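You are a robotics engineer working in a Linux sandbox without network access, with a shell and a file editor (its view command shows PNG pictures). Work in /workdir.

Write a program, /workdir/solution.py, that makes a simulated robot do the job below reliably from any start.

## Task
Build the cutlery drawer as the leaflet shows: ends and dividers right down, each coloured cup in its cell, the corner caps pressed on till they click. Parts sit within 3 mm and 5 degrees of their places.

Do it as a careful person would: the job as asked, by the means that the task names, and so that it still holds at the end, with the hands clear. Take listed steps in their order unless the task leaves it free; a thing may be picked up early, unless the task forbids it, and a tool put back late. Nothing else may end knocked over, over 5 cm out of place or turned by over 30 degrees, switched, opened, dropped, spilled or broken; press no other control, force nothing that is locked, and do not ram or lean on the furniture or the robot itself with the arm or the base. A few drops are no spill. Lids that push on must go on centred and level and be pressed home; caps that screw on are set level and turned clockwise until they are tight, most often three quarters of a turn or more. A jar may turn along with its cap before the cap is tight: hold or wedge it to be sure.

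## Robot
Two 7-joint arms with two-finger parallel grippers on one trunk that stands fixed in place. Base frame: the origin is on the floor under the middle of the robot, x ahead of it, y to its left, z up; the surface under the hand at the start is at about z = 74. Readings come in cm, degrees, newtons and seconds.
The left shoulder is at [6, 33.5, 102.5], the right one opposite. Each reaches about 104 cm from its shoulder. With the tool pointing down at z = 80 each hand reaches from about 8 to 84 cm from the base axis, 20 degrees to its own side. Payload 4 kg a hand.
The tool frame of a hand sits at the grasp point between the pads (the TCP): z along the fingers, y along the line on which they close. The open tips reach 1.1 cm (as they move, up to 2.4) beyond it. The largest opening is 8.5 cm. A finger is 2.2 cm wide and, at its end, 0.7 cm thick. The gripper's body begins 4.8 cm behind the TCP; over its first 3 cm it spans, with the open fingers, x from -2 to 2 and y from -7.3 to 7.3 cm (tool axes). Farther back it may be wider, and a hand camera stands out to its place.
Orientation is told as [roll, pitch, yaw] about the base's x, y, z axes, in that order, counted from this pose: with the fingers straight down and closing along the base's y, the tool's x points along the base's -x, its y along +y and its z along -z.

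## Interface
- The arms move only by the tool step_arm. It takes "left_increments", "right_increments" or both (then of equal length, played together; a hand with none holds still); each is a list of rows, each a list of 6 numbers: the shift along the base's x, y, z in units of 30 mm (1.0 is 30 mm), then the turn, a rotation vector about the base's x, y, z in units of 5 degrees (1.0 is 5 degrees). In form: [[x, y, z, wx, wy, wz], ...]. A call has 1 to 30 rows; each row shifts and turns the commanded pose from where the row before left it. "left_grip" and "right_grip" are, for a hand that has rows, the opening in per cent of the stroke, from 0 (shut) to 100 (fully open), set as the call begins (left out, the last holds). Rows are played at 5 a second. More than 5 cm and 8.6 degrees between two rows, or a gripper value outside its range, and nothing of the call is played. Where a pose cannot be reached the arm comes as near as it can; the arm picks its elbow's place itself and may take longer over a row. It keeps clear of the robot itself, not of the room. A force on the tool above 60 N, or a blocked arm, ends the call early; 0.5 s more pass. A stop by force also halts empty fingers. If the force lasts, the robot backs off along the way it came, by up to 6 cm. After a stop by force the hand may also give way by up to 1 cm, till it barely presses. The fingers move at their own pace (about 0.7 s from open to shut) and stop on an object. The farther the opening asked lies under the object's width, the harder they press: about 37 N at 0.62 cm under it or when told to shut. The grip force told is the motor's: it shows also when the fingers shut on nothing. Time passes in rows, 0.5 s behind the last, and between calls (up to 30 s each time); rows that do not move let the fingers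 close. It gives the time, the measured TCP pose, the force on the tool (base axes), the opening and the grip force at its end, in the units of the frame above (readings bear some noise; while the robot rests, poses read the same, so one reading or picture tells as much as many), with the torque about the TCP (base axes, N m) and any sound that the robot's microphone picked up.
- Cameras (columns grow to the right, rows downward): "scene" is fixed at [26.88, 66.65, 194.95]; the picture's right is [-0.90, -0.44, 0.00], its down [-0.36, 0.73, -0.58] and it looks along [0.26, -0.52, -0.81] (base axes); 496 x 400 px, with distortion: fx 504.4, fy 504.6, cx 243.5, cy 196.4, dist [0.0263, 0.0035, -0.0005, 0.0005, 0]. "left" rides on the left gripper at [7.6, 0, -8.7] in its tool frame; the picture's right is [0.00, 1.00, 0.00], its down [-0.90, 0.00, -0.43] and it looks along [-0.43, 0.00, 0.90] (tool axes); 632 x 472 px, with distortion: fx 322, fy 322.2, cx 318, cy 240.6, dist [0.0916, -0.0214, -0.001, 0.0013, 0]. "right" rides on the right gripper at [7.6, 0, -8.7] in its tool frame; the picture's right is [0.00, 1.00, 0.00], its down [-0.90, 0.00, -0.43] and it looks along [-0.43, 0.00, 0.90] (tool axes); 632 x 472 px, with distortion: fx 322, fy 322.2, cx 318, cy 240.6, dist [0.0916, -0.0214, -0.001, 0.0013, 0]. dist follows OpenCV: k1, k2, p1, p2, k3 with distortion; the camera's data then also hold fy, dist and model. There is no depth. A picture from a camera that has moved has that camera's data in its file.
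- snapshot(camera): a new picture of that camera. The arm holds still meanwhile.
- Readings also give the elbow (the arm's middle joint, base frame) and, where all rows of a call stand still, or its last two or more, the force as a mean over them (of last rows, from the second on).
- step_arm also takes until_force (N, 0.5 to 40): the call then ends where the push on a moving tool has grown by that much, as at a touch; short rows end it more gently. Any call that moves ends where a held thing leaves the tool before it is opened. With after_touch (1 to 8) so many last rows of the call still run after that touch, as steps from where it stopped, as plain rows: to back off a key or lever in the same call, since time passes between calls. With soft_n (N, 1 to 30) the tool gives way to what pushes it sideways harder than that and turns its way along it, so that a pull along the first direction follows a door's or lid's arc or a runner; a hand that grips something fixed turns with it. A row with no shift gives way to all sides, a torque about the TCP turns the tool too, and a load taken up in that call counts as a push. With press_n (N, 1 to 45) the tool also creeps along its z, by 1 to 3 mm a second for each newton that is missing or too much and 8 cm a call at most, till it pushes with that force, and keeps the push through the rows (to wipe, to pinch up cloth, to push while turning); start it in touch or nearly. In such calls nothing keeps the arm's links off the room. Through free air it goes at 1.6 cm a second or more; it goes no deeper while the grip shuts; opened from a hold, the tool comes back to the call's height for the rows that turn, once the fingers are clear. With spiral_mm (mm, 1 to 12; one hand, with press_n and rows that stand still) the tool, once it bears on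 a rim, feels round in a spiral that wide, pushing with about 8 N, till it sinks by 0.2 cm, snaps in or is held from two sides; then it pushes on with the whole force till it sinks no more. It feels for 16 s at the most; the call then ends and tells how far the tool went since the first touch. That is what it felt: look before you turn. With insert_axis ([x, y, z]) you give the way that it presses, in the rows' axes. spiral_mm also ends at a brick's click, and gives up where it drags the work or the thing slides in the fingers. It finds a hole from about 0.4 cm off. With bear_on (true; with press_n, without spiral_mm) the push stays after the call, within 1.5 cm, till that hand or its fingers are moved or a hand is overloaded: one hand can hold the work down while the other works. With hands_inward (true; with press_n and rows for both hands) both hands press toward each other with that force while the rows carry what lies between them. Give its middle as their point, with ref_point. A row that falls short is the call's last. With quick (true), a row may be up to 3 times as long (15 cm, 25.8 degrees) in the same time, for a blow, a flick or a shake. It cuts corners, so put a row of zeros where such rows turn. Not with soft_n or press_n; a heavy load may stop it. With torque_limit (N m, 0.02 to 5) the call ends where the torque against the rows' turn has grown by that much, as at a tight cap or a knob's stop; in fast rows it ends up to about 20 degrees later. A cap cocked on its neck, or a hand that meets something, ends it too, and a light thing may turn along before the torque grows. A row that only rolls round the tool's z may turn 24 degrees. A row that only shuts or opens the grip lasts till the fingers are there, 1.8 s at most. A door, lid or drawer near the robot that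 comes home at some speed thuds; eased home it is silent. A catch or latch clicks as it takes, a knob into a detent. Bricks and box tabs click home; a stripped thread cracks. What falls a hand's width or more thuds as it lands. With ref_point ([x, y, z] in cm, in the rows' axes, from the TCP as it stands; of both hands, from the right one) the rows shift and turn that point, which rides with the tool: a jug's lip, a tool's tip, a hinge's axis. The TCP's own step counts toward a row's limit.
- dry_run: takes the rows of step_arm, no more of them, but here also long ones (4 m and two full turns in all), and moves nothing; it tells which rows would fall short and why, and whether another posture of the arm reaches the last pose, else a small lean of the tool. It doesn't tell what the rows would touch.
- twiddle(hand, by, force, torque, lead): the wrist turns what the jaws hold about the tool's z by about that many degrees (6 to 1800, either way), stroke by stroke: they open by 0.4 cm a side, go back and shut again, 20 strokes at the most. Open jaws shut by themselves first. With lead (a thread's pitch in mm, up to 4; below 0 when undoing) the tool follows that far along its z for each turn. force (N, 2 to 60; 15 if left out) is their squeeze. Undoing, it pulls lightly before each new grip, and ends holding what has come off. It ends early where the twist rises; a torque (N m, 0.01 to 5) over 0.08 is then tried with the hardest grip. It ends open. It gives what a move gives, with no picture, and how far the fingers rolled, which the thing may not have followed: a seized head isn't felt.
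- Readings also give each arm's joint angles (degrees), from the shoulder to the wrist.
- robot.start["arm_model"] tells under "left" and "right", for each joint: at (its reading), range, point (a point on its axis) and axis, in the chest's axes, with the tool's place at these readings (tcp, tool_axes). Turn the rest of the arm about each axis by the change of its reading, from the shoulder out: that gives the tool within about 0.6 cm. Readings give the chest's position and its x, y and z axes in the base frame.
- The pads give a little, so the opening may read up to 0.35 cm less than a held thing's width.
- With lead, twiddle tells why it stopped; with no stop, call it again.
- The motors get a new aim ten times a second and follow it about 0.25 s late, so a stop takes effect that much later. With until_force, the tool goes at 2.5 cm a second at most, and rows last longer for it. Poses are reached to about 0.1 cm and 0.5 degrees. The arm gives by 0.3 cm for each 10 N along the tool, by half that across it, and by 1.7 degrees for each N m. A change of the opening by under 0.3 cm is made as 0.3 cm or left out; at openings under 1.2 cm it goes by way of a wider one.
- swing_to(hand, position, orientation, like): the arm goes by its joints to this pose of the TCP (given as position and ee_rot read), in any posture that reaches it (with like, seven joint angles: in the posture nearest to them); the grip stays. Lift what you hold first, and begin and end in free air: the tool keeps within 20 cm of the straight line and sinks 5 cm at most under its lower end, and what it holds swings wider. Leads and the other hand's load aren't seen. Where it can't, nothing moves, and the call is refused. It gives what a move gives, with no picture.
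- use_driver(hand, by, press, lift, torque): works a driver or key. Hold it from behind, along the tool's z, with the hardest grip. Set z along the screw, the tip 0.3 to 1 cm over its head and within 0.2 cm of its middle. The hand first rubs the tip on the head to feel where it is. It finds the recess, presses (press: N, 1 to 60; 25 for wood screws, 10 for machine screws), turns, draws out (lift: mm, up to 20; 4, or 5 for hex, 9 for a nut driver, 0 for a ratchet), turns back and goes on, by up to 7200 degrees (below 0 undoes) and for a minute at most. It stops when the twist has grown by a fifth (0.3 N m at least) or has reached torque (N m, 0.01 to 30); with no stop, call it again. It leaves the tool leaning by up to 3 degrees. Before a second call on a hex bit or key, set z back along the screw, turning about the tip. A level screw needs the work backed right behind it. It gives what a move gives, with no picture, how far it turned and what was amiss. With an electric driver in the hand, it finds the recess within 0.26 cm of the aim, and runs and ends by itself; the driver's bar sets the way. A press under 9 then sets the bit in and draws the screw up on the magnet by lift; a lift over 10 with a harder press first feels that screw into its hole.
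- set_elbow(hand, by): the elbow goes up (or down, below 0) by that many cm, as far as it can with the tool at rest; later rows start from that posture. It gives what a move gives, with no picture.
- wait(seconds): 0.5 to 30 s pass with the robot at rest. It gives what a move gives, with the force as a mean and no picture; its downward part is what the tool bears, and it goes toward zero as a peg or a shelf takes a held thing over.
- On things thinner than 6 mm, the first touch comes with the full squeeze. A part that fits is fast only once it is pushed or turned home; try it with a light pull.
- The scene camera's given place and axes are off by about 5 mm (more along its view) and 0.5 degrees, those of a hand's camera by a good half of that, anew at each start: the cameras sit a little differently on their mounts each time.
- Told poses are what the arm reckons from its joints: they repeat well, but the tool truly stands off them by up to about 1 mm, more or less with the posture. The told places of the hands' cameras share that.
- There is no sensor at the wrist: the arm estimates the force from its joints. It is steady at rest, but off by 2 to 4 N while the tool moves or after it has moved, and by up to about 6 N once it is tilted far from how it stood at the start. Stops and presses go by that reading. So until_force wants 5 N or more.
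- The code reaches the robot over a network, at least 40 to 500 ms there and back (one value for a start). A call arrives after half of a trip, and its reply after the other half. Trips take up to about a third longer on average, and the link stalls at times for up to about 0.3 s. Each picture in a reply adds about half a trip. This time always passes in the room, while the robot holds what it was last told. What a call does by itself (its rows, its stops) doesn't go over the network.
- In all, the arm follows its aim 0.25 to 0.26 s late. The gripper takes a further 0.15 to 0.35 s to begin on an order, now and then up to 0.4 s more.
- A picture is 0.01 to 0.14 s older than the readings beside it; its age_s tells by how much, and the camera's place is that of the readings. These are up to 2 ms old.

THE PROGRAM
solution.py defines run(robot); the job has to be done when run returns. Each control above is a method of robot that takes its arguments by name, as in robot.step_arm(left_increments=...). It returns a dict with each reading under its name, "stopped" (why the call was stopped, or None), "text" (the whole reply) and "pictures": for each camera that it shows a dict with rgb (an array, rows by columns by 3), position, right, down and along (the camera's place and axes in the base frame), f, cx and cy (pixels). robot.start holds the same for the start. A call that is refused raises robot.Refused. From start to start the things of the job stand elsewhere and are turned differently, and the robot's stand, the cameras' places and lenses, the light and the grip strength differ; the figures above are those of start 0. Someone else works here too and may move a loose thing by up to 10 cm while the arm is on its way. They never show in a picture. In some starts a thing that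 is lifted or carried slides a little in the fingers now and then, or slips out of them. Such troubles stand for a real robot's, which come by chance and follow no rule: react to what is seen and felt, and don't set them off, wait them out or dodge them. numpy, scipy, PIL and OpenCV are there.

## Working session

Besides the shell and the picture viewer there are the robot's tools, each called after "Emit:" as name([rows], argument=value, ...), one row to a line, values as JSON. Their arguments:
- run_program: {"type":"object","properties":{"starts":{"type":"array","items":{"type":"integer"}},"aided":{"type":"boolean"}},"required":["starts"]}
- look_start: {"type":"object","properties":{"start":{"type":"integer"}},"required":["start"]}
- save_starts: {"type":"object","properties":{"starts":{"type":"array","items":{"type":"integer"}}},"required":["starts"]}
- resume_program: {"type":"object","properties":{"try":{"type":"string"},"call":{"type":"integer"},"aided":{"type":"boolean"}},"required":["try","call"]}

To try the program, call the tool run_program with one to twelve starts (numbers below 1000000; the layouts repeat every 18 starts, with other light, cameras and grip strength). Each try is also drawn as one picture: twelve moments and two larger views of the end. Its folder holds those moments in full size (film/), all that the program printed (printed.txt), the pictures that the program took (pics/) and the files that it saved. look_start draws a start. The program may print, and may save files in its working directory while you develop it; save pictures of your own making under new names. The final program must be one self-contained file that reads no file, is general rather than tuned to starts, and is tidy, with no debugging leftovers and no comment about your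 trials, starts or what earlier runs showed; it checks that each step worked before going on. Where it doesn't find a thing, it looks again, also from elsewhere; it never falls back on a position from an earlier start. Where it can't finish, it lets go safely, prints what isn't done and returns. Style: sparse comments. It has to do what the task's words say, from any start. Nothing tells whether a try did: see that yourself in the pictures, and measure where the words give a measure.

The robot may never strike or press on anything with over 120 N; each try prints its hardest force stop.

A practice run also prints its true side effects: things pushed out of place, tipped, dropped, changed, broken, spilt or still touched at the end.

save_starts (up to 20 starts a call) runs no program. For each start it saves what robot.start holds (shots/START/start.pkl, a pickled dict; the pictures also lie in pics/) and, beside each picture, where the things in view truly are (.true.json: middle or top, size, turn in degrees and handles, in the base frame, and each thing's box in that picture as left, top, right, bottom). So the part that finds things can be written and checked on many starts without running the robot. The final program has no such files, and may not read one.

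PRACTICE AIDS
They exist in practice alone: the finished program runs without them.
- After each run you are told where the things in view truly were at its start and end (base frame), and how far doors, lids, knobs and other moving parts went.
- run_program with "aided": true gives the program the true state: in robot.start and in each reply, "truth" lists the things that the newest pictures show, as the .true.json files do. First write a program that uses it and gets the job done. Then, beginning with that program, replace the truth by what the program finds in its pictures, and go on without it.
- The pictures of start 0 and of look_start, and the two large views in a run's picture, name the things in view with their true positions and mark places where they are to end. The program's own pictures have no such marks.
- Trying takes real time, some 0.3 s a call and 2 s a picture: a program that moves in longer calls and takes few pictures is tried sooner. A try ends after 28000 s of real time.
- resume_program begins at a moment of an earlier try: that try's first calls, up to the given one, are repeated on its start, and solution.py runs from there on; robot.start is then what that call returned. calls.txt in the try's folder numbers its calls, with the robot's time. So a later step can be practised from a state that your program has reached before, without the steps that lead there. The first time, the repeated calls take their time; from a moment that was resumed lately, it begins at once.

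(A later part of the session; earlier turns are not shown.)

```bash
cd /workdir/dev; cat src/d_find.py
```

```text
# ---------------------------------------------------------------- finding things

# log(R/G), log(B/G) and log brightness against the table's: the range of each
PAINTS = {"shell": ((-0.2, -0.1), (0.16, 0.28), (0.0, 1.0)), "leaflet": ((-0.2, -0.08), (0.14, 0.34), (0.45, 1.5)),
          "front": ((-0.32, -0.1), (-0.03, 0.14), (-1.0, 0.7)), "back": ((-0.07, 0.03), (-0.12, 0.1), (-0.6, 0.9)),
          "cross": ((0.09, 0.33), (-0.3, 0.03), (-1.5, 0.1)), "long": ((0.09, 0.33), (-0.3, 0.03), (-1.5, 0.1)),
          "cap": ((-0.24, -0.06), (0.14, 0.4), (-1.5, 0.0)), "red": ((0.38, 1.2), (-0.1, 0.3), (-1.6, 0.3)),
          "yellow": ((0.0, 0.2), (-1.6, -0.35), (-1.2, 0.5)), "teal": ((-1.4, -0.42), (0.1, 0.35), (-1.6, 0.3))}
HALF_TURN = turn(z=180)
ONE_WAY = ("shell", "front", "back", "long")
ENOUGH = {"shell": 0.42, "cap": 0.62, "long": 0.58, "cross": 0.58, "back": 0.6}
CELL = 0.4
CUPS = ("teal", "yellow", "red")


def likeness(tones, paint):
    low, high = np.array(PAINTS[paint], np.float32).T
    outside = np.maximum(np.maximum(low - tones, tones - high), 0) / np.float32([0.045, 0.06, 0.2])
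    return np.exp(-(outside ** 2).sum(-1))


def painted(view, paint, points):
    tones, inside = view.sample(view.tones, points)
    return likeness(tones - view.camera.table_tone.astype(np.float32), paint), inside


def learn_table(views):
    spots = np.stack(np.meshgrid(np.arange(42, 85, 1.5), np.arange(-50, 45, 1.5), TABLE), -1).reshape(-1, 3)
    for camera in {view.camera for view in views}:
        samples = [view.sample(view.tones, spots) for view in views if view.camera is camera]
        camera.table_tone = np.median(np.vstack([tones[inside] for tones, inside in samples]), 0)


def resting(thing, roll, support=0.0, rise=0.0):
    """The thing rolled about its length and laid on something that high, one end higher by `rise`."""
    pitch = np.degrees(np.arcsin(rise / (thing.shape.hi - thing.shape.lo).max()))
    T = turn(x=pitch) @ turn(y=roll) if thing.kind in ("back", "front") else turn(y=pitch) @ turn(x=roll)
    low = apply(T, np.r_[thing.shape.skin, thing.shape.points])[:, 2].min()
    return shift(z=TABLE + support - low) @ T


def tumbles(thing, high):
    """The ways in which a thing may lie after a fall; if `high`, also on top of the shell."""
    rolls = {"front": (0, 90, -58, -127, 20, -20, 55, -90, 180), "cup": (0, 90, 180), "cap": (0, 90, 180)}
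    supports = [0, FLOOR] + [1.8] * (high or thing.kind not in ROUND) + [RIM - 0.7] * high
    rests = [resting(thing, roll, support) for roll in rolls.get(thing.kind, range(0, 180, 30)) for support in supports]
    if thing.kind not in ROUND:
        rests += [resting(thing, roll, 0.4, rise) for roll in (0, 90) for rise in (7, -7, 12, -12)]
    return rests


def covers(known, paint, level):
    """The corners of the boxes that hide a level from above, or that could be taken for a thing of that paint."""
    found = []
    for thing in known:
        hollow = thing.kind in ("shell", "front", "long stand", "short stand")
        for box in thing.shape.boxes if hollow else [np.c_[thing.shape.lo, thing.shape.hi]]:
            corners = apply(thing.T, list(itertools.product(*box)))
            if PAINTS.get(thing.paint) == PAINTS[paint]:
                found.append(corners)
            elif corners[:, 2].max() > level + hollow * 0.6 - 0.3:
                found.append(np.maximum(corners, (-np.inf, -np.inf, level)))
    return np.reshape(found, (-1, 8, 3))


def cast(views, paint, grid, known):
    """The edges and the colour that the views agree on in a level grid, less those of the known things."""
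    total, weight = np.zeros(grid.shape, np.float32), np.zeros(grid.shape[:2], np.float32)
    boxes = covers(known, paint, grid[0, 0, 2])
    for view in views:
        free = np.ones(view.clear.shape, np.float32)
        for corners in apply(inv(view.eye), boxes):
            if corners[:, 2].min() > 5:
                cv2.fillConvexPoly(free, cv2.convexHull(np.int32(view.pixels(corners))), 0)
        values, inside = view.sample(np.dstack([view.logs, cv2.erode(free, np.ones((3, 3)))]), grid)
        inside = cv2.erode(inside * values[..., 3], np.ones((3, 3)))
        total[..., :2] += edge_field(values[..., :3].copy(), 0.04) * inside[..., None]
        total[::2, ::2, 2] += painted(view, paint, grid[::2, ::2])[0] * inside[::2, ::2] * 4
        weight += inside
    return cv2.GaussianBlur(total / (np.maximum(weight, 1.5) + 0.5)[..., None], (0, 0), 1.1)[::2, ::2].copy()


def from_above(thing, rest):
    """The edges, their directions and the coloured spots that show from above."""
    shape, eye = thing.shape, apply(inv(rest), Z * 1000)
    seen = (np.abs(shape.dirs @ rest[2, :3]) < 0.7) & ((shape.normals @ rest[2, :3]).max(1) > 0.4) & (shape.weights > 0.35)
    seen &= ~shape.hides(shape.points, eye, -0.03)
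    spots = DABS[thing.kind][~shape.hides(DABS[thing.kind], eye, -0.03)]
    spots = spots[~SOLIDS[thing.kind].hides(spots + rest[2, :3] * 0.05, eye, 0.01)]
    return apply(rest, shape.points[seen]), shape.dirs[seen] @ rest[:3, :3].T, apply(rest, spots)


def proposals(views, thing, rests, known, area, count):
    """The poses, level like one of the rests, whose outline and colour the views agree on best."""
    xs, ys = np.arange(*area[0], CELL / 2), np.arange(*area[1], CELL / 2)
    fields, found = {}, []
    for rest in rests:
        points, dirs, spots = from_above(thing, rest)
        centre = apply(rest, thing.shape.middle) * (1, 1, 0)
        radius = np.linalg.norm((np.r_[points, spots] - centre)[:, :2], axis=1).max()
        half, top = int(radius / CELL) + 2, round(np.r_[points, spots][:, 2].max() * 4) / 4
        best, best_yaw = np.full((len(ys[::2]), len(xs[::2])), -9.0, np.float32), np.zeros((len(ys[::2]), len(xs[::2])))
        for yaw in np.arange(0, 360 if thing.kind == "front" and tilt_of(rest) else 180, min(45, np.degrees(0.7 / radius))):
            R = rot(Z * yaw)
            twice = 2 * np.arctan2(*(dirs @ R.T)[:, 1::-1].T)
            score = np.zeros_like(best)
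            for layer, at, values in ((0, points, np.cos(twice)), (1, points, np.sin(twice)), (2, spots, np.full(len(spots), 0.4))):
                levels = top - np.round((top - at[:, 2]) / 1.5) * 1.5
                cells = np.round((at - centre) @ R.T / CELL + half).astype(int)[:, 1::-1]
                for level in np.unique(levels):
                    if level not in fields:
                        fields[level] = cast(views, thing.paint, np.stack(np.meshgrid(xs, ys, level), -1)[:, :, 0], known)
                    kernel = np.zeros((2 * half + 1,) * 2, np.float32)
                    np.add.at(kernel, tuple(cells[levels == level].T), values[levels == level] / len(at))
                    score += cv2.filter2D(fields[level][..., layer], -1, kernel, borderType=cv2.BORDER_CONSTANT)
            best_yaw[score > best], best = yaw, np.maximum(score, best)
        peaks = np.argwhere(best == cv2.dilate(best, np.ones((7, 7))))
        found += [(best[i, j], standing(xs[2 * j], ys[2 * i], best_yaw[i, j], 0) @ shift(*-centre) @ rest)
                  for i, j in peaks[np.argsort(-best[tuple(peaks.T)])[:count]]]
    found.sort(key=lambda f: -f[0])
    if DEBUG: print("   peaks", thing.name, np.array([f[0] for f in found[:count]]))  # dbg
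    return [T for _, T in found[:count]]


def showing(view, thing, scene):
    """The spots of a thing whose colour a view can check."""
    spots = apply(thing.T, DABS[thing.kind]) if thing.kind in DABS and not thing.riders else np.zeros((0, 3))
    return spots[view.visible(spots, scene, thing)]


def feel_around(views, thing, scene, frame, steps, cell=0.2):
    """Takes that of the steps, in the frame's axes, by which the thing meets the most edges and its colour."""
    motions = np.tile(np.eye(4), (len(steps), 1, 1))
    motions[:, :3, :3], motions[:, :3, 3] = Rotation.from_rotvec(steps[:, 3:], degrees=True).as_matrix(), steps[:, :3]
    motions = frame @ motions @ inv(frame)
    scene = [thing] + [t for t in scene if t is not thing]

    def spread(points):
        return points @ motions[:, :3, :3].transpose(0, 2, 1) + motions[:, None, :3, 3]

    corners = apply(thing.T, thing.shape.corners)
    score = -0.01 * ((spread(corners) - corners) ** 2).sum(2).mean(1) / cell ** 2
    for view in views:
        points, dirs, weights = outlines(view, thing, scene)
        spots = showing(view, thing, scene)
        if len(points):
            groups = [np.flatnonzero(np.abs(dirs @ thing.T[:3, :3]).argmax(1) == axis) for axis in range(3)]
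            some = np.concatenate([group[::len(group) // 45 + 1] for group in groups])
            points, dirs, weights = points[some], dirs[some], weights[some]
            along = view.project(points + 0.01 * dirs)[0] - view.project(points)[0]
            twice = 2 * np.arctan2(along[:, 1], along[:, 0])
            blur = 0.45 * cell * np.median(view.scale(points))
            field, inside = view.sample(cv2.GaussianBlur(view.edges, (0, 0), blur) * np.hypot(blur, 0.7), spread(points))
            score = score + ((field[..., 0] * np.cos(twice) + field[..., 1] * np.sin(twice)) * inside) @ weights
        if len(spots):
            score = score + 0.3 * weights.sum() * painted(view, thing.paint, spread(spots[::len(spots) // 30 + 1]))[0].mean(1)
    thing.T = motions[score.argmax()] @ thing.T


def steps_within(thing, spans):
    """A grid of shifts and turns."""
    steps = np.repeat((0.2, np.degrees(0.26 / np.linalg.norm(thing.shape.corners[:, :2], axis=1).max())), 3)
    return np.array(list(itertools.product(*(np.arange(-int(s / d), int(s / d) + 1) * d for s, d in zip(spans, steps)))))


def grope(views, thing, scene, cells=(0.8, 0.8, 0.55, 0.4, 0.4, 0.28, 0.2)):
    """Homes in on a thing that may lie anyhow, by ever smaller steps in all six ways."""
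    half = (thing.shape.hi - thing.shape.lo) / 2
    spread = np.r_[1, 1, 1, np.degrees(1 / np.sqrt((half ** 2).sum() - half ** 2))]
    random = np.random.default_rng(0)
    for cell in np.array(cells) * min(1, half.max() / 2):
        steps = random.normal(size=(500, 6)) * (random.random((500, 6)) < 0.6) * spread * cell * 1.5
        feel_around(views, thing, scene, thing.T @ pose(thing.shape.middle), steps, max(cell, 0.15))
    with thing.loosened(ANYHOW):
        fit(views, [thing], scene, (5, 4, 3, 2), steady=True)


def follow_knocks(views, things, spot):
    """Finds anew the things near a spot where something fell; those that are gone count as lost."""
    for thing in things:
        if thing.kind == "leaflet" or thing.seat is not None or clearance(spot, [thing], 9) >= 9:
            continue
        if sum(len(outline(view, thing, things)[0]) for view in views) < len(thing.shape.points) / 2:
            continue
        (votes, mark), before = evidence(views, thing, things), thing.T
        if thing.kind not in EDGES:
            track(views, thing, things)
        elif mark < 0.75:
            grope(views, thing, things, (0.55, 0.4, 0.28, 0.2))
        better, mark_now = evidence(views, thing, things)
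        if better < votes + 10:
            thing.T = before
        thing.lost = bool(thing.kind in EDGES and max(mark, mark_now) < 0.45)


def evidence(views, thing, scene, hue=0.25):
    """Edge points met less edge points missed, and a mark of up to one in which the colour has a share."""
    scene = [thing] + [t for t in scene if t is not thing]
    met, expected, colours = 0.0, 0.0, []
    for view in views:
        points, dirs, weights = outlines(view, thing, scene)
        if len(points):
            slack = 0.85 + 0.05 * view.scale(points)
            _, offset, strength, _ = edge_terms(view, points, dirs, slack + 1)
            met += (weights * np.clip((strength - 6) / 8, 0, 1) * (np.abs(offset) < slack)).sum()
            expected += weights.sum()
        spots = showing(view, thing, scene)
        colours += list(painted(view, thing.paint, spots)[0]) if len(spots) else []
    return 2 * met - expected, met / (expected + 2) * (1 - hue * max(0, 1 - np.mean(colours or [1.0]) / 0.55))


def borrowed(views, thing, known):
    """The votes that known things nearby would lose by being hidden behind the thing."""
    near = [t for t in known if t.seat is None and clearance(apply(thing.T, thing.shape.skin), [t], 10) < 10]
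    return sum(evidence(views, t, known)[0] - evidence(views, t, known + [thing])[0] for t in near)


def put_back(things, poses, views, errors):
    for thing, T in zip(things, poses):
        thing.T = T
    for view, error in zip(views, errors):
        view.error = error


def best_fit(views, free, scene, steady=False, wide=(3, 2, 2)):
    """Fits narrowly, lest a shadow draw the edges off, and widely; keeps the better and gives its votes."""
    poses, errors, tried = [t.T for t in free], [view.error for view in views], []
    for reaches in ((2, 2, 2), wide):
        put_back(free, poses, views, errors)
        fit(views, free, scene, reaches, steady=steady)
        tried.append((sum(evidence(views, t, scene)[0] for t in free), [t.T for t in free], [view.error for view in views]))
    votes, poses, errors = max(tried, key=lambda t: t[0])
    put_back(free, poses, views, errors)
    return votes


def track(views, thing, scene, frame=None, spans=None, also=(), steady=True):
    """Fits a thing from where it was, from the best poses nearby and from those in `also`; gives its mark."""
    if frame is None:
        size = np.abs(thing.shape.corners - thing.shape.middle).max(0)[:2]
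        frame = standing(*apply(thing.T, thing.shape.middle)[:2], yaw_of(thing.T))
        spans = (*np.clip(size / 10, 0.8, 1.6), 0, 0, 0, 0 if thing.kind == "cap" else 35 / size.max())
    starts = [(thing.T, None), (thing.T, views)] + [(thing.T, views[:1])] * (not steady) + [(T, views) for T in also]
    errors, tried = [view.error for view in views], []
    for T, searched in starts:
        put_back([thing], [T], views, errors)
        if searched:
            feel_around(searched, thing, scene, frame, steps_within(thing, spans))
        votes = best_fit(views, [thing], scene, steady, (4, 3, 2) if steady else (5, 4, 3, 2))
        tried.append((votes - (3 + 0.03 * abs(votes)) * bool(searched), thing.T, [view.error for view in views]))
    _, T, errors = max(tried, key=lambda t: t[0])
    put_back([thing], [T], views, errors)
    return evidence(views, thing, scene)[1]


def flips(thing):
    """The poses in which a thing has much the same outline, turned round and turned over."""
    centre = pose((-2.3, 0, 4.6) if thing.kind == "front" else thing.shape.middle)
    turns = (X * 90, X * -90, Y * 90, Y * -90, X * 180) if thing.kind == "cup" else (Z * 180, X * 180, Y * 180)
    return [thing.T @ centre @ turn(*vec) @ inv(centre) for vec in turns]


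def gaping(views, thing, scene):
    """From -1 to 2: whether it is dark where the thing's opening should be."""
    rim, within = (apply(thing.T, points) for points in MOUTHS[thing.kind])
    outward = (within[0] - apply(thing.T, thing.shape.middle)) @ thing.T[:3, 2] * thing.T[:3, 2]
    seeing = [v for v in views if len(v.visible(within, scene)) > 5
              and (v.eye[:3, 3] - within[0]) @ outward > 0.3 * norm(outward) * norm(v.eye[:3, 3] - within[0])]
    shades = [np.median(v.sample(v.tones, rim)[0][:, 2]) - np.percentile(v.sample(v.tones, within)[0][:, 2], 20) for v in seeing]
    if DEBUG: print("      shades", np.array(shades))  # dbg
    return np.clip(np.mean(shades or [0.15]) / 0.15 - 1, -1, 2)


def turned_over(views, thing, scene):
    """Turns a cup or cap end for end if its opening shows at the other end; tells whether it did."""
    poses = thing.T, flips(thing)[-1]
    here, there = [gaping(views, thing, scene) for thing.T in poses]
    thing.T = poses[int(there > here + 0.7)]
    return thing.T is poses[1]


def cap_rests(thing):
    """The ways in which a cap may lie where it is: upright, upside down or on its side."""
    centre = apply(thing.T, thing.shape.middle)
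    support = max(0.0, centre[2] - TABLE - 0.85)
    rests = [resting(thing, roll, support * (support > 0.45)) for roll in (0, 180, 90)]
    rests += [turn(z=yaw) @ rests[2] for yaw in range(30, 360, 30)]
    return [shift(*(centre - apply(T, thing.shape.middle))[:2]) @ T for T in rests]


def bedded(thing, known):
    """The pose flat on the table or the shell's floor that a thing is very near to, if any."""
    R, centre = thing.T[:3, :3], apply(thing.T, thing.shape.middle)
    axis = np.abs(R[2]).argmax()
    level = rot(np.degrees(np.cross(R[:, axis] * np.sign(R[2, axis]), Z)))
    T = pose(centre, level @ R) @ shift(*-thing.shape.middle)
    floored = clearance(np.r_[centre[:2], TABLE + FLOOR / 2][None], [t for t in known if t.kind == "shell"]) < 0
    height = apply(T, thing.shape.skin)[:, 2].min() - TABLE - FLOOR * floored
    return raised(T, -height) if abs(R[2, axis]) > 0.997 and -0.7 < height < 0.35 else None


def find(views, thing, rests, known, area, count=8, fallen=False):
    """Puts the thing where the views show it best; gives its mark, or zero if that is not good enough."""
    tried, enough = [(0.0, 0.0, thing.T)], ENOUGH.get(thing.kind, 0.5)

    def judge(favour=0.0):
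        points = apply(thing.T, thing.shape.skin)
        room = min(clearance(points, known, 1), points[:, 2].min() - TABLE)
        votes, mark = evidence(views, thing, known, 1.0)
        mark *= (room < 0.6) * (np.clip((room + 1.1) / 0.7, 0, 1) if fallen else room > -0.25)
        if fallen and mark > 0.4:
            mark *= np.clip(1.1 - 0.6 * borrowed(views, thing, known) / max(votes, 20), 0, 1)
            if DEBUG: print("        borrowed", round(borrowed(views, thing, known)), round(votes))  # dbg
        favour += 0.15 * gaping(views, thing, known) if fallen and thing.kind in MOUTHS else 0
        tried.append((mark * (1 + favour), mark, thing.T))
        if DEBUG: print("     ", apply(thing.T, thing.shape.middle), np.round([yaw_of(thing.T), tilt_of(thing.T), mark, room, tried[-1][0]], 2))  # dbg
        return mark

    def seeing():
        return sorted(views, key=lambda v: -len(outline(v, thing, known)[0]))[:6]

    starts = proposals(views, thing, rests, known, area, count)
    if fallen and thing.T is not None and thing.T[2, 3] < TABLE + 1.2:
        starts.insert(0, thing.T)
    for thing.T in starts:
        if fallen:
            grope(seeing(), thing, known)
        else:
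            track(seeing(), thing, known, also=flips(thing)[:1] * (thing.kind in ONE_WAY))
        if judge() > (0.85 if fallen else enough + 0.1):
            break
    _, mark, thing.T = max(tried, key=lambda t: t[0])
    if fallen and mark:
        best_views = seeing()
        del tried[1:]
        if thing.kind == "cap":
            for thing.T in cap_rests(thing):
                with thing.loosened((1, 1, 0.1, 0.05, 0.05, 20)):
                    track(best_views, thing, known, pose(apply(thing.T, thing.shape.middle)), (0.4, 0.4, 0, 0, 0, 15))
                judge()
        else:
            for thing.T, cells in itertools.product([thing.T] + flips(thing), ((), (0.55, 0.4, 0.28, 0.2))):
                grope(best_views, thing, known, cells)
                if judge() > 0.4 and (flat := bedded(thing, known)) is not None:
                    thing.T = flat
                    best_fit(best_views, [thing], known, True)
                    judge(0.1)
        _, mark, thing.T = max(tried, key=lambda t: t[0])
    thing.score = mark  # dbg
    thing.lost = bool(mark < enough)
    return mark * (not thing.lost)


def find_stand(views, stand, dividers, known):
    """A stand has its two slots under its dividers."""
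    poses = [standing(*apply(d.T, Y * side)[:2], yaw_of(d.T)) for d in dividers for side in (2.25, -2.25)]
    votes = [evidence(views, stand, known)[0] + 200 * sum(norm(T[:3, 3] - stand.T[:3, 3]) < 1.5 for T in poses) for stand.T in poses]
    stand.T = poses[int(np.argmax(votes))]


def find_leaflet(views, leaflet, shell):
    """Lays the sheet's outline round the white that leans behind the shell."""
    whites = []
    for view in views:
        white = likeness(view.tones - view.camera.table_tone.astype(np.float32), "leaflet")
        white = (cv2.morphologyEx(white, cv2.MORPH_CLOSE, np.ones((5, 5))) - 0.4) * (view.clear > 0.9)
        hull = cv2.convexHull(view.project(apply(shell.T, shell.shape.corners))[0].astype(np.int32))
        whites.append(cv2.resize(cv2.fillConvexPoly(white, hull, 0), None, fx=0.5, fy=0.5, interpolation=cv2.INTER_AREA))
    corners = leaflet.shape.corners[[0, 4, 5, 1, 0]]
    border = np.vstack([np.linspace(a, b, 20) for a, b in zip(corners, corners[1:])])

    def cost(p):
        leaflet.T, total = standing(*p[:3]) @ turn(x=-p[3]), (p[3] - 25) ** 2 + (p[2] + 90) ** 2
        for view, white in zip(views, whites):
            local = apply(inv(view.eye), apply(leaflet.T, border))
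            local[:, 2] = np.maximum(local[:, 2], np.abs(local[:, :2]).max(1) / 1.5)
            polygon = np.round(view.pixels(local) * 8).astype(np.int32)
            total -= (cv2.fillPoly(np.zeros(white.shape, np.uint8), [polygon], 255, cv2.LINE_AA, 4) * white).sum() / 255
        return total

    best = np.r_[shell.T[:2, 3] + (18, 0), -90, 25]
    for size in (1, 0.5, 0.25):
        simplex = np.r_[[best], best + np.diag([4, 5, 6, 6]) * size]
        best = minimize(cost, best, method="Nelder-Mead", options=dict(initial_simplex=simplex, xatol=0.05, fatol=2)).x
    cost(best)
    with leaflet.loosened((1, 1, 0.2, 3, 0.2, 3), leaflet.T[:3, :3]):
        fit(views, [leaflet], [shell], (5, 4, 3, 2), steady=True)


def read_plan(views, leaflet, scene):
    """The cups' colours in the leaflet's view from above, from its top cell down."""
    cells = [apply(leaflet.T, dabs((14.6, 15.3, 0, 0, z - 0.4, z + 0.4))) for z in (6.2, 4.55, 2.9)]
    seeing = [v for v in views if all(len(v.visible(cell, scene, leaflet)) == len(cell) for cell in cells)]
    if not seeing:
        return None
    hues = [np.mean([v.sample(v.tones, cell)[0].mean(0) - v.camera.table_tone for v in seeing], 0)[:2] for cell in cells]
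    return min(itertools.permutations(CUPS),
               key=lambda order: sum(norm(hue - np.mean(PAINTS[paint][:2], 1)) for hue, paint in zip(hues, order)))
```

```bash
cd /workdir/dev; cat src/e_arms.py
```

```text
# ---------------------------------------------------------------- the arms

SHOULDER = {"left": np.array([6.0, 33.5, 102.5]), "right": np.array([6.0, -33.5, 102.5])}
SIDE = {"left": 1, "right": -1}
UPPER_ARM, FOREARM, WRIST, STRETCH, STOOP, OPEN = 42.08, 31.43, 30.95, 72.6, 9.0, 8.5
PARKING, ELBOW_UP = np.array([31, 70, 100]), [-54, 21, 0, 89, 0, 70, 0]
HAND_BALLS = np.array([(0, 3, -1, 3), (0, -3, -1, 3), (0, 3, -6, 4), (0, -3, -6, 4), (0, 0, -11, 5.5), (7.5, 0, -10, 4),
                       (-5, 0, -10, 3.5), (0, 0, -18, 5.5), (6, 0, -16, 4.5), (0, 0, -25, 5.5), (0, 0, -31, 6.5)])
# extra height, a bow toward the robot, and whether the tool stands upright on the way
DETOURS = ((0, 0, 0), (0, 0, 1), (4, 0, 0), (0, 10, 0), (4, 8, 1), (9, 0, 0), (5, 10, 0), (9, 0, 1), (15, 0, 0), (11, 12, 1),
           (5, 22, 0), (5, 22, 1), (21, 8, 0), (17, 20, 1))


class Trouble(Exception):
    pass


FAULTS = (Trouble, ValueError, IndexError, cv2.error)


def tool_pose(p, twist=0.0, swing=(0, 0, 0)):
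    return pose(p, rot(swing) @ rot(Z * twist) @ DOWN)


def twist_and_swing(T):
    axis = np.array([T[1, 2], -T[0, 2], 0.0])
    swing = axis / max(norm(axis), 1e-9) * np.degrees(np.arccos(np.clip(-T[2, 2], -1, 1)))
    return yaw_of(rot(-swing) @ T[:3, :3] @ DOWN), swing


def viewing(target, heading, elevation, distance, roll=0.0, pan=0.0):
    """The tool pose whose camera has the target just clear of the fingers."""
    R = rot(Z * heading) @ rot(Y * (elevation - 64.5)) @ DOWN @ MOUNT[:3, :3] @ rot(Z * roll)
    return pose(np.asarray(target) + distance * (0.17 * R[:, 1] - R[:, 2]), R @ rot(Y * pan)) @ inv(MOUNT)


def posture(hand, T):
    """With the elbow up: the shoulder-wrist distance, the wrist's bend, its roll from the stop, and the elbow."""
    span = T[..., :3, 3] - WRIST * T[..., :3, 2] - SHOULDER[hand]
    length = np.linalg.norm(span, axis=-1, keepdims=True)
    along = np.clip((UPPER_ARM ** 2 - FOREARM ** 2 + length ** 2) / (2 * length), 0, UPPER_ARM - 0.1)
    elbow = span * along / length + unit(Z - span * span[..., 2:] / length ** 2) * np.sqrt(UPPER_ARM ** 2 - along ** 2)
    x, y, z = np.einsum("...i,...ij->j...", unit(elbow - span), T[..., :3, :3])
    return length[..., 0], np.degrees(np.arctan2(np.hypot(x, y), -z)), np.degrees(np.arctan2(y, x)) % 360, SHOULDER[hand] + elbow


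def reach_limits(height):
    """How near and how far the wrist may be at that height over the shoulder; nearer, the upper arm tips over."""
    return STOOP + np.sqrt(np.maximum(FOREARM ** 2 - (UPPER_ARM - 1 - height) ** 2, 0)), np.sqrt(np.maximum(STRETCH ** 2 - height ** 2, 0))


def strain(hand, T):
    """How awkward poses are for an arm; infinite where they are out of reach."""
    length, bend, roll, _ = posture(hand, T)
    span = T[..., :3, 3] - WRIST * T[..., :3, 2] - SHOULDER[hand]
    cramp = reach_limits(span[..., 2])[0] - np.linalg.norm(span[..., :2], axis=-1)
    spare = 180 - abs(roll - 180)
    excesses = ((length - 68) / 3, (35 - bend) / 12, (70 - spare) / 35, (cramp + 2) / 4)
    cost = sum(np.maximum(0, excess) ** 2 for excess in excesses)
    return np.where((26 < length) & (length < STRETCH) & (cramp < 6) & (10 < bend) & (bend < 112) & (spare > 16), cost, np.inf)


def within_reach(hand, T):
    span = T[:3, 3] - WRIST * T[:3, 2] - SHOULDER[hand]
    near, far = reach_limits(span[2])
    return shift(*unit(span[:2]) * (np.clip(norm(span[:2]), near, far - 0.01) - norm(span[:2]))) @ T


def balls(hand, T, elbow=None):
    """An arm as spheres: x, y, z and radius."""
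    elbow = posture(hand, T)[3] if elbow is None else elbow
    links = np.r_[np.linspace(T[:3, 3] - WRIST * T[:3, 2], elbow, 5)[1:], np.linspace(elbow, SHOULDER[hand], 5)[1:]]
    return np.r_[np.c_[apply(T, HAND_BALLS[:, :3]), HAND_BALLS[:, 3]], np.c_[links, np.full(len(links), 6.0)]]


def ball_gap(A, B):
    return (np.linalg.norm(A[:, None, :3] - B[:, :3], axis=2) - A[:, 3:] - B[:, 3]).min()


def clearance(points, things, most=3.0):
    """The least distance of the points from the things, if under `most`."""
    for thing in things:
        shape, corners = thing.shape, apply(thing.T, thing.shape.corners)
        near = points[points[:, 2] < corners[:, 2].max() + most]
        near = apply(inv(thing.T), near[((near > corners.min(0) - most) & (near < corners.max(0) + most)).all(1)])
        near = near[((near > shape.lo - most) & (near < shape.hi + most)).all(1)]
        if len(near):
            most = min(most, shape.distance(near).min())
        if most <= 0:
            break
    return most


def cells(points):
    """Where points lie on a map of the table, a centimetre to the cell."""
    return tuple(np.clip(np.round(points[..., axis] + 100).astype(int), 0, 229) for axis in (0, 1))


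def terrain(things):
    heights = np.full((230, 230), TABLE, np.float32)
    for thing in things:
        points = apply(thing.T, thing.shape.skin)
        np.maximum.at(heights, cells(points), points[:, 2])
    return heights


def arched(heights):
    """The lowest arch over the heights."""
    steps = np.arange(len(heights))
    piers = [0]
    while piers[-1] < steps[-1]:
        at = piers[-1]
        piers.append(at + 1 + np.argmax((heights[at + 1:] - heights[at]) / (steps[at + 1:] - at)))
    return np.interp(steps, piers, heights[piers])


def between(A, B, step, angle=8.0):
    change = gap(A, B)
    count = int(max(norm(change[:3]) / step, norm(change[3:]) / angle)) + 1
    return [moved(A, change * (i + 1) / count) for i in range(count)]


def rows_of(poses):
    return [(gap(A, B) / (3, 3, 3, 5, 5, 5)).tolist() for A, B in zip(poses, poses[1:])]


class Arm:
    """One arm, its camera and what it holds. Every move starts from the measured pose."""

    def __init__(self, robot, hand, things):
        self.robot, self.hand, self.things = robot, hand, things
        self.camera, self.mate, self.last_view, self.heard = Camera(), None, None, ""
        self.load, self.grasp, self.hold, self.squeezed, self.fumbles = None, None, None, OPEN, 0
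        self.read(robot.start)

    def read(self, reply):
        hand = self.hand
        turned = Rotation.from_euler("xyz", reply[hand + "_ee_rot"], degrees=True).as_matrix()
        self.put(pose(reply[hand + "_position"], turned @ DOWN))
        self.width = reply[hand + "_width"]
        self.force = np.array(reply[hand + "_contact_force"])
        self.joints = np.array(reply[hand + "_joint angles"])
        self.roll, self.flipped = 180 - SIDE[hand] * self.joints[6], self.joints[5] < 0
        self.elbow = np.array(reply[hand + "_elbow"])
        self.heard += str(reply.get("heard", ""))
        self.clock = reply["clock"]  # dbg

    def put(self, T):
        self.T = T
        if self.load:
            self.load.T = T @ inv(self.hold)

    @contextlib.contextmanager
    def supposed_at(self, T):
        before = self.T
        self.put(T)
        try:
            yield
        finally:
            self.put(before)

    def slack(self):
        """How far the load may have shifted and turned in the fingers."""
        if self.load.kind == "cap":
            return self.load.loosened((0.05, 0.05, 0.3, 1.0, 1.0, 0.1))
        return self.load.loosened((0.3, 0.08, 0.3, 0.6, 2.2, 0.6), self.T[:3, :3])

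    def take(self, thing, grasp):
        self.load, self.grasp, self.hold, self.fumbles = thing, grasp, grasp.T, 0

    def drop(self):
        """Notes that the load has gone from the fingers."""
        thing, self.load = self.load, None
        thing.lost = True
        dbg("    dropped at", thing.T[:3, 3])  # dbg
        raise Trouble(f"the {thing.name} slipped out")

    def play(self, poses, width=None, **options):
        """Runs through the poses; tells whether something stopped the arm."""
        rows = rows_of([self.T] + poses)
        if width is not None:
            options[self.hand + "_grip"] = float(np.clip(width / OPEN * 100, 0, 100))
        for first in range(0, len(rows), 30):
            try:
                reply = self.robot.step_arm(**{self.hand + "_increments": rows[first:first + 30]}, **options)
            except self.robot.Refused as refusal:
                raise Trouble(f"a move was refused: {refusal}") from None
            self.read(reply)
            self.mate.read(reply)
            if reply["stopped"] or "heard" in reply: dbg("   ", self.hand, reply["clock"], str(reply["stopped"]).replace("the force on the tool changed by as much as was asked; the commanded pose now lies on the row's line, as far along as the tool got", "force")[:170], reply.get("heard", ""), self.force, self.width)  # dbg
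            for arm in (self, self.mate):
                if arm.load and (arm.width < arm.squeezed - 0.3 or arm is self and "left the tool" in str(reply["stopped"])):
                    arm.drop()
            if reply["stopped"]:
                return True
            if norm(gap(self.T, poses[min(first + 30, len(rows)) - 1])[:3]) > 3:
                dbg("    short", [l for l in reply["text"].split("\n") if "row" in l], reply[self.hand + "_joint angles"])  # dbg
                return True
        return False

    def line(self, goal, step=2.0, rest=1, **options):
        return self.play(between(self.T, goal, step) + [goal] * rest, **options)

    def grip(self, width):
        self.play([self.T] * 2, width)
        self.squeezed = self.width

    def look(self):
        picture = self.robot.snapshot(camera=self.hand)["pictures"][self.hand]
        view = View(picture, self.camera, self.width)
        view.blockers = [(hand_shape(round(self.mate.width, 1)), self.mate.T, 0.3)]
        if self.last_view and norm(gap(self.last_view.tool, view.tool)) < 0.3:
            view.error = self.last_view.error
        self.last_view = view
        self.put(view.tool)
        dump(self)  # dbg
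        return view

    def imagine(self, T):
        view = copy.copy(self.last_view)
        view.tool, view.error, view.width = T, np.zeros(6), self.width if self.load else OPEN
        view.blockers = [(hand_shape(round(self.mate.width, 1)), self.mate.T, 0.3)]
        return view

    def obstacles(self):
        return [t for t in self.things if t is not self.load and not t.lost]

    def apart(self, poses):
        """How near the arm and its load come to the other arm."""
        mate = balls(self.mate.hand, self.mate.T, self.mate.elbow)
        load = apply(inv(self.hold), self.load.shape.skin[::20]) if self.load else np.zeros((1, 3))
        return min(ball_gap(np.r_[balls(self.hand, T), np.c_[apply(T, load), np.zeros(len(load))]], mate) for T in poses)

    def skin(self, width):
        """Points on the hand and its load, in the tool's axes."""
        hand = hand_shape(round(width, 1)).skin
        return np.r_[hand, apply(inv(self.hold), self.load.shape.skin[::2])] if self.load else hand

    def room(self, poses, width):
        """How near the hand and its load come to the things and the table."""
        skin = self.skin(width)
        points = np.vstack([apply(T, skin) for T in poses])
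        return min(clearance(points, self.obstacles()), points[:, 2].min() - TABLE)

    def can_follow(self, poses):
        some = poses[::-1][::len(poses) // 30 + 1][::-1]
        try:
            return "short" not in self.robot.dry_run(**{self.hand + "_increments": rows_of([self.T] + some)})["text"]
        except self.robot.Refused:
            return False

    def route(self, goal, width, least_bend=0):
        """Up, across and down, a load as low as is safe, with the wrist turning the way its stop allows."""
        (twist, swing), (last_twist, last_swing) = twist_and_swing(self.T), twist_and_swing(goal)
        spin = last_twist - twist
        spin += 360 * round(((posture(self.hand, goal)[2] + 180 * self.flipped) % 360 - self.roll - spin) / 360)
        start, end, skin = self.T[:3, 3], goal[:3, 3], self.skin(width)
        near_things = min(self.room([self.T], width), self.room([goal], width), 1.3) - 0.3
        near_mate = min(self.apart([self.T, goal]) - 0.3, 3)
        floor = cv2.dilate(terrain(self.obstacles()), cv2.getStructuringElement(cv2.MORPH_ELLIPSE, (7, 7)))
        floor = floor + 1.8 if self.load else np.maximum(floor + 2.5, TABLE + 9)
        pace, twirl = (2.2, 4.4) if self.load else (4.4, 8.0)
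        for lift, inward, upright in DETOURS:
            turning = abs(spin) + (norm(swing) + norm(last_swing) if upright else norm(last_swing - swing))
            count = int(max((norm(end - start) + 2 * inward) / pace, turning / twirl)) + 2
            across = [within_reach(self.hand, tool_pose(start + (end - start) * s - X * inward * np.sin(np.pi * s), twist + spin * s,
                                                        (swing + (last_swing - swing) * s) * (1 - upright * np.sin(np.pi * s))))
                      for s in np.linspace(0, 1, count + 1)]
            lifts = arched(np.array([max(lift, (floor[cells(p)] - p[:, 2]).max()) for p in (apply(T, skin) for T in across)]))
            across = [within_reach(self.hand, raised(T, height)) for T, height in zip(across, lifts)]
            up, down = between(self.T, across[0], min(pace, 3)), between(across[-1], goal, min(pace, 3))
            across = [T for A, B in zip(across, across[1:]) for T in between(A, B, 4.8, 8.5)]
            path = up + up[-1:] * int(lifts[0] > 0.5) + across + across[-1:] * int(lifts[-1] > 0.5) + down
            bends = posture(self.hand, np.array([self.T] + path))[1]
            bent = bends.min() >= min(least_bend, bends[0] - 3, bends[-1] - 3)
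            if bent and self.apart(path) > near_mate and self.room(path, width) > near_things:
                if self.can_follow(path):
                    return path
                dbg("    cannot follow", self.hand, lift, inward, upright)  # dbg
        return None

    def follow(self, path, width=None):
        """Goes along a route; tells whether the hand got there."""
        stopped = self.play(path + path[-1:], width)
        if stopped and not self.load:
            self.line(self.T @ shift(z=-2))
        miss = gap(self.T, path[-1])
        if norm(self.elbow - posture(self.hand, self.T)[3]) > 18 or self.joints[1] < 5 or self.flipped: dbg("    elbow off", self.hand, self.clock, self.elbow, posture(self.hand, self.T)[3], self.joints, self.T[:3, 3])  # dbg
        if norm(miss[:3]) > 1.0 or norm(miss[3:]) > 3: dbg("    travel miss", self.hand, miss, self.roll, posture(self.hand, path[-1])[:3])  # dbg
        return not stopped and norm(miss[:3]) < 1.0 and norm(miss[3:]) < 3

    def visit(self, goal):
        """Tries once to get the open hand to a pose, without straightening the wrist, which may flip it."""
        if self.flipped:
            self.park()
        free = strain(self.hand, goal) < np.inf and self.apart([goal]) > 3 and self.room([goal], OPEN) > 2
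        path = free and self.route(goal, OPEN, 17)
        return bool(path) and self.follow(path, OPEN)

    def travel(self, goal, width=None):
        for _ in range(4):
            if self.flipped:
                self.park()
            if not self.mate.load and self.apart([goal]) < 4:
                self.mate.park()
            widest = max(self.width, width or 0)
            path = self.route(goal, widest, 14) or self.route(goal, widest)
            if path and self.follow(path, width):
                return
            if not path and not self.mate.load and not self.mate.parked():
                self.mate.park()
            elif not path and self.load:
                break
            elif not path and self.parked():
                self.unwind()
            elif not path:
                self.park()
        raise Trouble(f"the {self.hand} hand has no free way")

    def parked(self):
        return norm(self.T[:3, 3] - PARKING * (1, SIDE[self.hand], 1)) < 2

    def sidestep(self, goal):
        """A short straight way that gains room from the other arm, or else ground toward the goal."""
        twist, swing = twist_and_swing(self.T)
        ends = [within_reach(self.hand, tool_pose(self.T[:3, 3] + 8 * unit(np.array(way)), twist, swing * share))
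                for way in itertools.product((-1, 0, 1), repeat=3) for share in (1, 0.6)]
        near_mate, near_things = min(self.apart([self.T]) - 0.3, 2), min(self.room([self.T], self.width), 2.5) - 0.3
        ends.sort(key=lambda T: norm(gap(T, goal)[:3]) / 2 - min(self.apart([T]), 8) + min(strain(self.hand, T), 12) / 4)
        for path in (between(self.T, end, 2.5) for end in ends[:30]):
            if self.apart(path) > near_mate and self.room(path, self.width) > near_things and self.can_follow(path):
                return path
        return None

    def park(self, tries=9):
        """Takes an empty hand out of the way; if the other one bars it, the two give way by turns."""
        for attempt in range(tries):
            if self.parked() or self.load:
                break
            goal = tool_pose(PARKING * (1, SIDE[self.hand], 1), 45 * SIDE[self.hand] + np.clip(self.roll, 70, 290) + 180 * self.flipped)
            if attempt % 2:
                self.mate.park(1)
            if path := self.route(goal, self.width) or self.sidestep(goal):
                self.follow(path)
        twisted = self.flipped or self.joints[1] < 0 or norm(self.elbow - posture(self.hand, self.T)[3]) > 17
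        if twisted and self.parked() and not self.load:
            self.unwind()

    def unwind(self):
        """Swings a parked arm into the posture that the plans count on."""
        with contextlib.suppress(self.robot.Refused):
            self.read(self.robot.swing_to(hand=self.hand, position=(PARKING * (1.0, SIDE[self.hand], 1)).tolist(),
                                          orientation=[0, 0, -135 * SIDE[self.hand]], like=ELBOW_UP))
        dbg("    unwound", self.hand, self.joints)  # dbg
```

```bash
cd /workdir/dev; cat src/f_plan.py
```

```text
# ---------------------------------------------------------------- planning

# an edge to grip: a point on it, the way out, the line on which the fingers close, and what is tried there
Edge = collections.namedtuple("Edge", "point out closing width depths alongs leans")
Grasp = collections.namedtuple("Grasp", "cost T width depth seats swings", defaults=[False, False])
Move = collections.namedtuple("Move", "cost arm grasp start end goal onward", defaults=[None] * 6)
SPREAD, NEAR = (0, 6.4, -6.4), (0, 3.2, -3.2)


def plate_edges(normal, thickness, height, alongs):
    return ([Edge(Z * height, Z, normal, thickness, (3.4,), alongs, 45), Edge(Z * 0, -Z, normal, thickness, (3.4,), SPREAD, 18)]
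            + [Edge((out * thickness + Z * height) / 2, out, Z, height, (thickness - 0.07, thickness - 0.22), SPREAD, 18)
               for out in (normal, -normal)])


HANDLE = Edge((-6.1, 0, 5.0), -X, Z, 0.8, (2.0,), (0,), 18)
# the first edge of each part is the one by which it is set in
EDGES = {"back": plate_edges(X, 1.2, 6.7, SPREAD), "cross": plate_edges(Y, 0.6, 5.5, SPREAD),
         "long": plate_edges(Y, 0.6, 5.5, (0, 2, -3, -6.4, 8.7, -10)),
         "front": [Edge((-2.3, 0, 9.2), Z, X, 1.6, (2.25,), NEAR, 45), Edge((-1.25, 0, 0), -Z, X, 3.7, (3.0,), NEAR, 18),
                   Edge((0.6, 0, 3.35), X, Z, 6.7, (1.6,), NEAR, 18), HANDLE],
         "cup": [Edge(Z * 6.6, Z, Y, 5.6, (1.8,), (0,), 45)], "cap": [Edge(Z * 1.3, Z, Y, 2.1, (1.1, 0.75), (0,), 36)]}
# parts that can be gripped from all round: the width, and how far the fingertips go past the middle
ROUND = {"cup": (5.5, (0.6,)), "cap": (2.1, (0.7, 0.38, 0.0))}
CAP_ROLLS = (0, 9, -9, 18, -18, 27, -27)
CUP_DROP, LET_GO, SLACKS = 2.2, 0.9, (2.2, 1.5, 0.8)
REGRIP, HANDOVER = 3.0, 9.0
AIR = np.array([pose(spot, R) for R in Rotation.random(700, 0).as_matrix() for spot in itertools.product((44, 54), (-12, 0, 12), (90, 99))])


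def alike(thing, T):
    """The poses in which a thing looks the same."""
    count = {"cross": 2, "cup": 4, "cap": 36}.get(thing.kind, 1)
    return [T @ turn(z=360 * i / count) for i in range(count)]


@functools.lru_cache(None)
def grasps(kind):
    """Tool poses in a part's axes, leaning about the line on which the fingers close."""
    found = []
    for rank, e in enumerate(EDGES[kind]):
        frame = pose(e.point, np.stack([np.cross(e.closing, e.out), e.closing, e.out], 1))
        twists = (0,) if kind in ROUND else (0, 180)
        for twist, along, depth, lean in itertools.product(twists, e.alongs, e.depths, range(-e.leans, e.leans + 1, 9)):
            slope = np.radians(lean)
            tip = shift(along - 0.5 * depth * np.tan(slope), 0, 1.1 * abs(np.sin(slope)) - depth)
            T = frame @ tip @ pose(R=rot(Y * lean) @ rot(Z * twist) @ DOWN) @ shift(z=-tip_reach(e.width))
            cost = (lean / (12 if rank else 25)) ** 2 + 0.4 * abs(along) + e.depths[0] - depth
            found.append(Grasp(cost, T, e.width, depth, rank == 0, e is HANDLE))
    if kind in ROUND:
        shape, (width, pasts) = SHAPES[kind], ROUND[kind]
        for angle, past in itertools.product(range(0, 360, 15), pasts):
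            T = pose(shape.middle, rot(Y * angle) @ DOWN) @ shift(z=past - tip_reach(width))
            found.append(Grasp(1 + 2 * (pasts[0] - past), T, width, shape.hi.max() / 2 + past + 1))
    return found


def release_poses(thing, seat):
    """Where the fingers may let a part go for it to end on its seat, with a cost for each."""
    if thing.kind == "cap":
        return [((roll / 9) ** 2, raised(T, 0.1 + 0.017 * abs(roll)) @ turn(x=roll)) for T in alike(thing, seat) for roll in CAP_ROLLS]
    return [(0, raised(T, CUP_DROP * (thing.kind == "cup"))) for T in alike(thing, seat)]


def backed_off(tool, distance):
    """The tool drawn back off a thing: as nearly upward as its fingers allow."""
    return pose(unit(Z - tool[:3, 1] * tool[2, 1]) * distance) @ tool


def misgiving(tools, mishaps):
    """The cost of trying again near where it has gone wrong before."""
    return sum(3 * np.exp(-(((tools - T)[..., :3, :] / (0.6, 0.6, 0.6, 3)) ** 2).sum((-1, -2))) for T in mishaps)


def effort(arm, tools, mishaps):
    """The cost of working at these poses."""
    return (strain(arm.hand, tools) + strain(arm.hand, raised(tools, 8))) / 2 + 4 * tools[..., 2, 1] ** 2 + misgiving(tools, mishaps)


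def above_table(tools, width):
    boxes = hand_shape(round(width, 1)).boxes
    up = tools[..., 2, :3]
    return tools[..., 2, 3] - TABLE + (up @ boxes.mean(2).T - np.abs(up) @ np.ptp(boxes, axis=2).T / 2).min(-1)


def fits_in(tool, widths, obstacles, margin=0.1):
    """Whether the hand has room at these openings and distances off the pose."""
    return all(clearance(apply(backed_off(tool, off), hand_shape(round(min(width, OPEN), 1)).skin), obstacles, 0.8) >= margin + off / 12
               for width, off in widths)


def opening(tool, grasp, obstacles):
    """The widest opening with which the fingers get round a thing, or None."""
    for width in np.minimum(np.add(grasp.width, SLACKS), OPEN):
        if fits_in(tool, ((grasp.width, 0), (width, 0), (width, 3)), obstacles) and above_table(tool, width) > 0:
            return width
    return None


def blind(tool, obstacles):
    """Whether something hides the place of a grip from the hand's camera as it comes near."""
    spot, eye = apply(tool, [Z * 1.2]), apply(backed_off(tool, 3), MOUNT[:3, 3])
    return any(t.shape.hides(apply(inv(t.T), spot), apply(inv(t.T), eye), 0.0)[0] for t in obstacles)


def can_let_go(tool, grasp, obstacles):
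    return fits_in(tool, ((grasp.width + LET_GO, 0.25), (grasp.width, 0), (grasp.width + LET_GO, 3)), obstacles)


def free_places(thing, table, obstacles):
    """Poses on the known part of the table that a part may be put down in, with a cost for each."""
    spots = np.argwhere(table[::4, ::4]) * 4.0 - 100
    room = cv2.distanceTransform((terrain(obstacles) < TABLE + 0.2).astype(np.uint8), cv2.DIST_L2, 3)
    places = []
    lying = round(tilt_of(thing.T) / 90) * 90
    for roll in {0, 90 * bool(lying), lying} if thing.kind in ROUND else {0}:
        yaws = range(0, 360, 20) if roll == 90 or thing.kind not in ROUND else (0, 30, 60)[:3 if thing.kind == "cup" else 1]
        for spot, rest in itertools.product(spots, [turn(z=yaw) @ resting(thing, roll) for yaw in yaws]):
            T = shift(*spot) @ rest
            under = cells(apply(T, thing.shape.skin[::7]))
            free = room[under].min()
            if free > (3.5 if thing.kind in ROUND else 2.2) and table[under].mean() > 0.9:
                places.append((max(0, 6 - free) / 2 + norm(gap(T, thing.T)[:2]) / 40, T))
    return places


class Planner:
    """Finds the first move of the cheapest chain of grips that gets a part to one of its goals."""

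    def __init__(self, arms, thing):
        self.thing, self.holder = thing, next((arm for arm in arms if arm.load is thing), None)
        self.obstacles = [t for t in arms[0].things if t is not thing and not t.lost]
        self.grips = [(arm, grasp) for arm in arms for grasp in grasps(thing.kind)]
        if self.holder:
            self.takes = [(np.inf, None)] * len(self.grips) + [(0, thing.T)]
            self.grips.append((self.holder, self.holder.grasp._replace(cost=0, T=self.holder.hold)))
        else:
            self.takes = [self.easiest(*grip, [(0, T) for T in alike(thing, thing.T)], True) for grip in self.grips]
        self.fees = np.array([grasp.cost for _, grasp in self.grips])
        self.first = self.fees + [cost for cost, _ in self.takes]
        self.meetings = {}

    def costs(self, arm, grasp, poses, taking):
        tools = poses @ grasp.T
        height = above_table(tools, grasp.width)
        clear = height > (0.02 if taking or self.thing.kind != "cap" else -0.9)
        return np.where(clear, effort(arm, tools, self.thing.mishaps) + 30 * np.maximum(0, -0.3 - height), np.inf)

    def easiest(self, arm, grasp, places, taking):
        """The cheapest of the places at which the arm can take the part that way, or let it go."""
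        costs = self.costs(arm, grasp, np.array([T for _, T in places]), taking) + [cost for cost, _ in places]
        best = (np.inf, None)
        for i in np.argsort(costs):
            if costs[i] >= best[0]:
                break
            tool = places[i][1] @ grasp.T
            width = opening(tool, grasp, self.obstacles) if taking else can_let_go(tool, grasp, self.obstacles)
            cost = costs[i]
            if taking and width:
                cost += 2 * max(0, min(OPEN, grasp.width + 1.5) - width) + 3 * blind(tool, self.obstacles)
            if width and cost < best[0]:
                best = (cost, places[i][1])
        return best

    def move(self, g, cost, end, goal, onward=None):
        return Move(cost, *self.grips[g], self.takes[g][1], end, goal, onward)

    def put_away(self, table):
        cost, T = self.easiest(*self.grips[-1], free_places(self.thing, table, self.obstacles) or [(np.inf, np.eye(4))], False)
        return self.move(-1, cost, "table", T)

    def meeting(self, give, take):
        """Where in the air one grip can pass the part to the other, and the cost."""
        (giver, old), (taker, new) = self.grips[give], self.grips[take]
        hand = Thing("hand", "pads", old.T)
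        hand.shape = hand_shape(round(min(old.width + 1.5, OPEN), 1))
        skin = hand_shape(round(new.width + SLACKS[0], 1)).skin
        if clearance(np.vstack([apply(new.T @ shift(z=-off), skin) for off in (0, 4)]), [hand], 1) < 0.9:
            return np.inf, None
        costs = self.aloft(give) + self.aloft(take)
        for i in np.argsort(costs)[:20]:
            tools = AIR[i] @ old.T, AIR[i] @ new.T
            points = np.r_[apply(AIR[i], self.thing.shape.skin), apply(tools[0], hand.shape.skin), apply(tools[1], skin)]
            ours, theirs = balls(giver.hand, tools[0]), balls(taker.hand, tools[1] @ shift(z=-10))
            if (costs[i] < np.inf and min(clearance(points, self.obstacles), points[:, 2].min() - TABLE) > 2.5
                    and ball_gap(ours, theirs) > 0.5 and ball_gap(ours[7:], balls(taker.hand, tools[1])[7:]) > 4
                    and strain(taker.hand, tools[1] @ shift(z=-10)) < np.inf):
                return HANDOVER + costs[i], AIR[i]
        return np.inf, None

    @functools.lru_cache(None)
    def aloft(self, g):
        """What it costs to hold the part with that grip at each of the poses in the air."""
        arm, grasp = self.grips[g]
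        tools = AIR @ grasp.T
        slant, bend = 1 + tools[:, 2, 2], posture(arm.hand, tools)[1]
        costs = strain(arm.hand, tools) + 3 * slant ** 2 + np.maximum(0, bend / 7 - 12) ** 2 + (AIR[:, 2, 3] - TABLE) / 25
        steady = (slant < 0.8) & (tools[:, 0, 2] < 0.55) & (np.abs(tools[:, 2, 1]) < (0.2 if grasp.swings else 1))
        return np.where(steady, costs + misgiving(tools, self.thing.mishaps), np.inf)

    def plan(self, goals, table):
        puts = [self.easiest(arm, grasp, goals, False) if grasp.seats else (np.inf, None) for arm, grasp in self.grips]
        last = np.array([cost for cost, _ in puts])
        g = np.argmin(self.first + last)
        direct = self.move(g, self.first[g] + last[g], "seat", puts[g][1])
        places = direct.cost > 6 and self.first.min() + last.min() < np.inf and free_places(self.thing, table, self.obstacles)
        if not places:
            return direct
        poses = np.array([alike(self.thing, T)[::3 if self.thing.kind == "cap" else 1] for _, T in places])
        lay, lift = (np.array([self.costs(*grip, poses, taking) for grip in self.grips]) for taking in (False, True))
        tolls = np.array([cost for cost, _ in places]) + REGRIP + 2 * (self.thing.kind in ("cross", "long"))
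        passes = self.passes()
        for _ in range(400):
            to_go, laying, lifting = last, lay.min(2), lift.min(2)
            for _ in range(3):
                onward = lifting + (self.fees + to_go)[:, None]
                by_table = laying + onward.min(0) + tolls
                to_go = np.minimum(last, by_table.min(1))
            by_air = passes + self.fees + to_go
            g = np.argmin(self.first + np.minimum(to_go, by_air.min(1)))
            total, take = self.first[g] + min(to_go[g], by_air[g].min()), np.argmin(by_air[g])
            if total >= direct.cost:
                break
            move, sound = None, True
            if by_air[g, take] < to_go[g]:
                if (g, take) not in self.meetings:
                    passes[g, take], self.meetings[g, take] = self.meeting(g, take)
                    continue
                move, g = self.move(g, total, "air", self.meetings[g, take], self.grips[take][1]), take
            for _ in range(3):
                if sound and to_go[g] < last[g]:
                    s = np.argmin(by_table[g])
                    h = np.argmin(onward[:, s])
                    a, b = np.argmin(lay[g, s]), np.argmin(lift[h, s])
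                    move = move or self.move(g, total, "table", poses[s, a])
                    if not can_let_go(poses[s, a] @ self.grips[g][1].T, self.grips[g][1], self.obstacles):
                        lay[g, s, a], sound = np.inf, False
                    if not opening(poses[s, b] @ self.grips[h][1].T, self.grips[h][1], self.obstacles):
                        lift[h, s, b], sound = np.inf, False
                    tolls[s] += not sound
                    g = h
            if sound and move:
                return move
        return direct

    def passes(self):
        """The least that passing the part from each grip to each other one may cost."""
        passes = np.full((len(self.grips),) * 2, np.inf)
        for give, take in itertools.product(np.flatnonzero(self.first < np.inf), range(len(self.grips) - bool(self.holder))):
            (giver, old), (taker, new) = self.grips[give], self.grips[take]
            if self.thing.kind not in ROUND and giver is not taker and new.seats and not old.seats and norm(gap(old.T, new.T)[:3]) > 5:
                passes[give, take] = HANDOVER + (self.aloft(give) + self.aloft(take)).min()
        return passes
```

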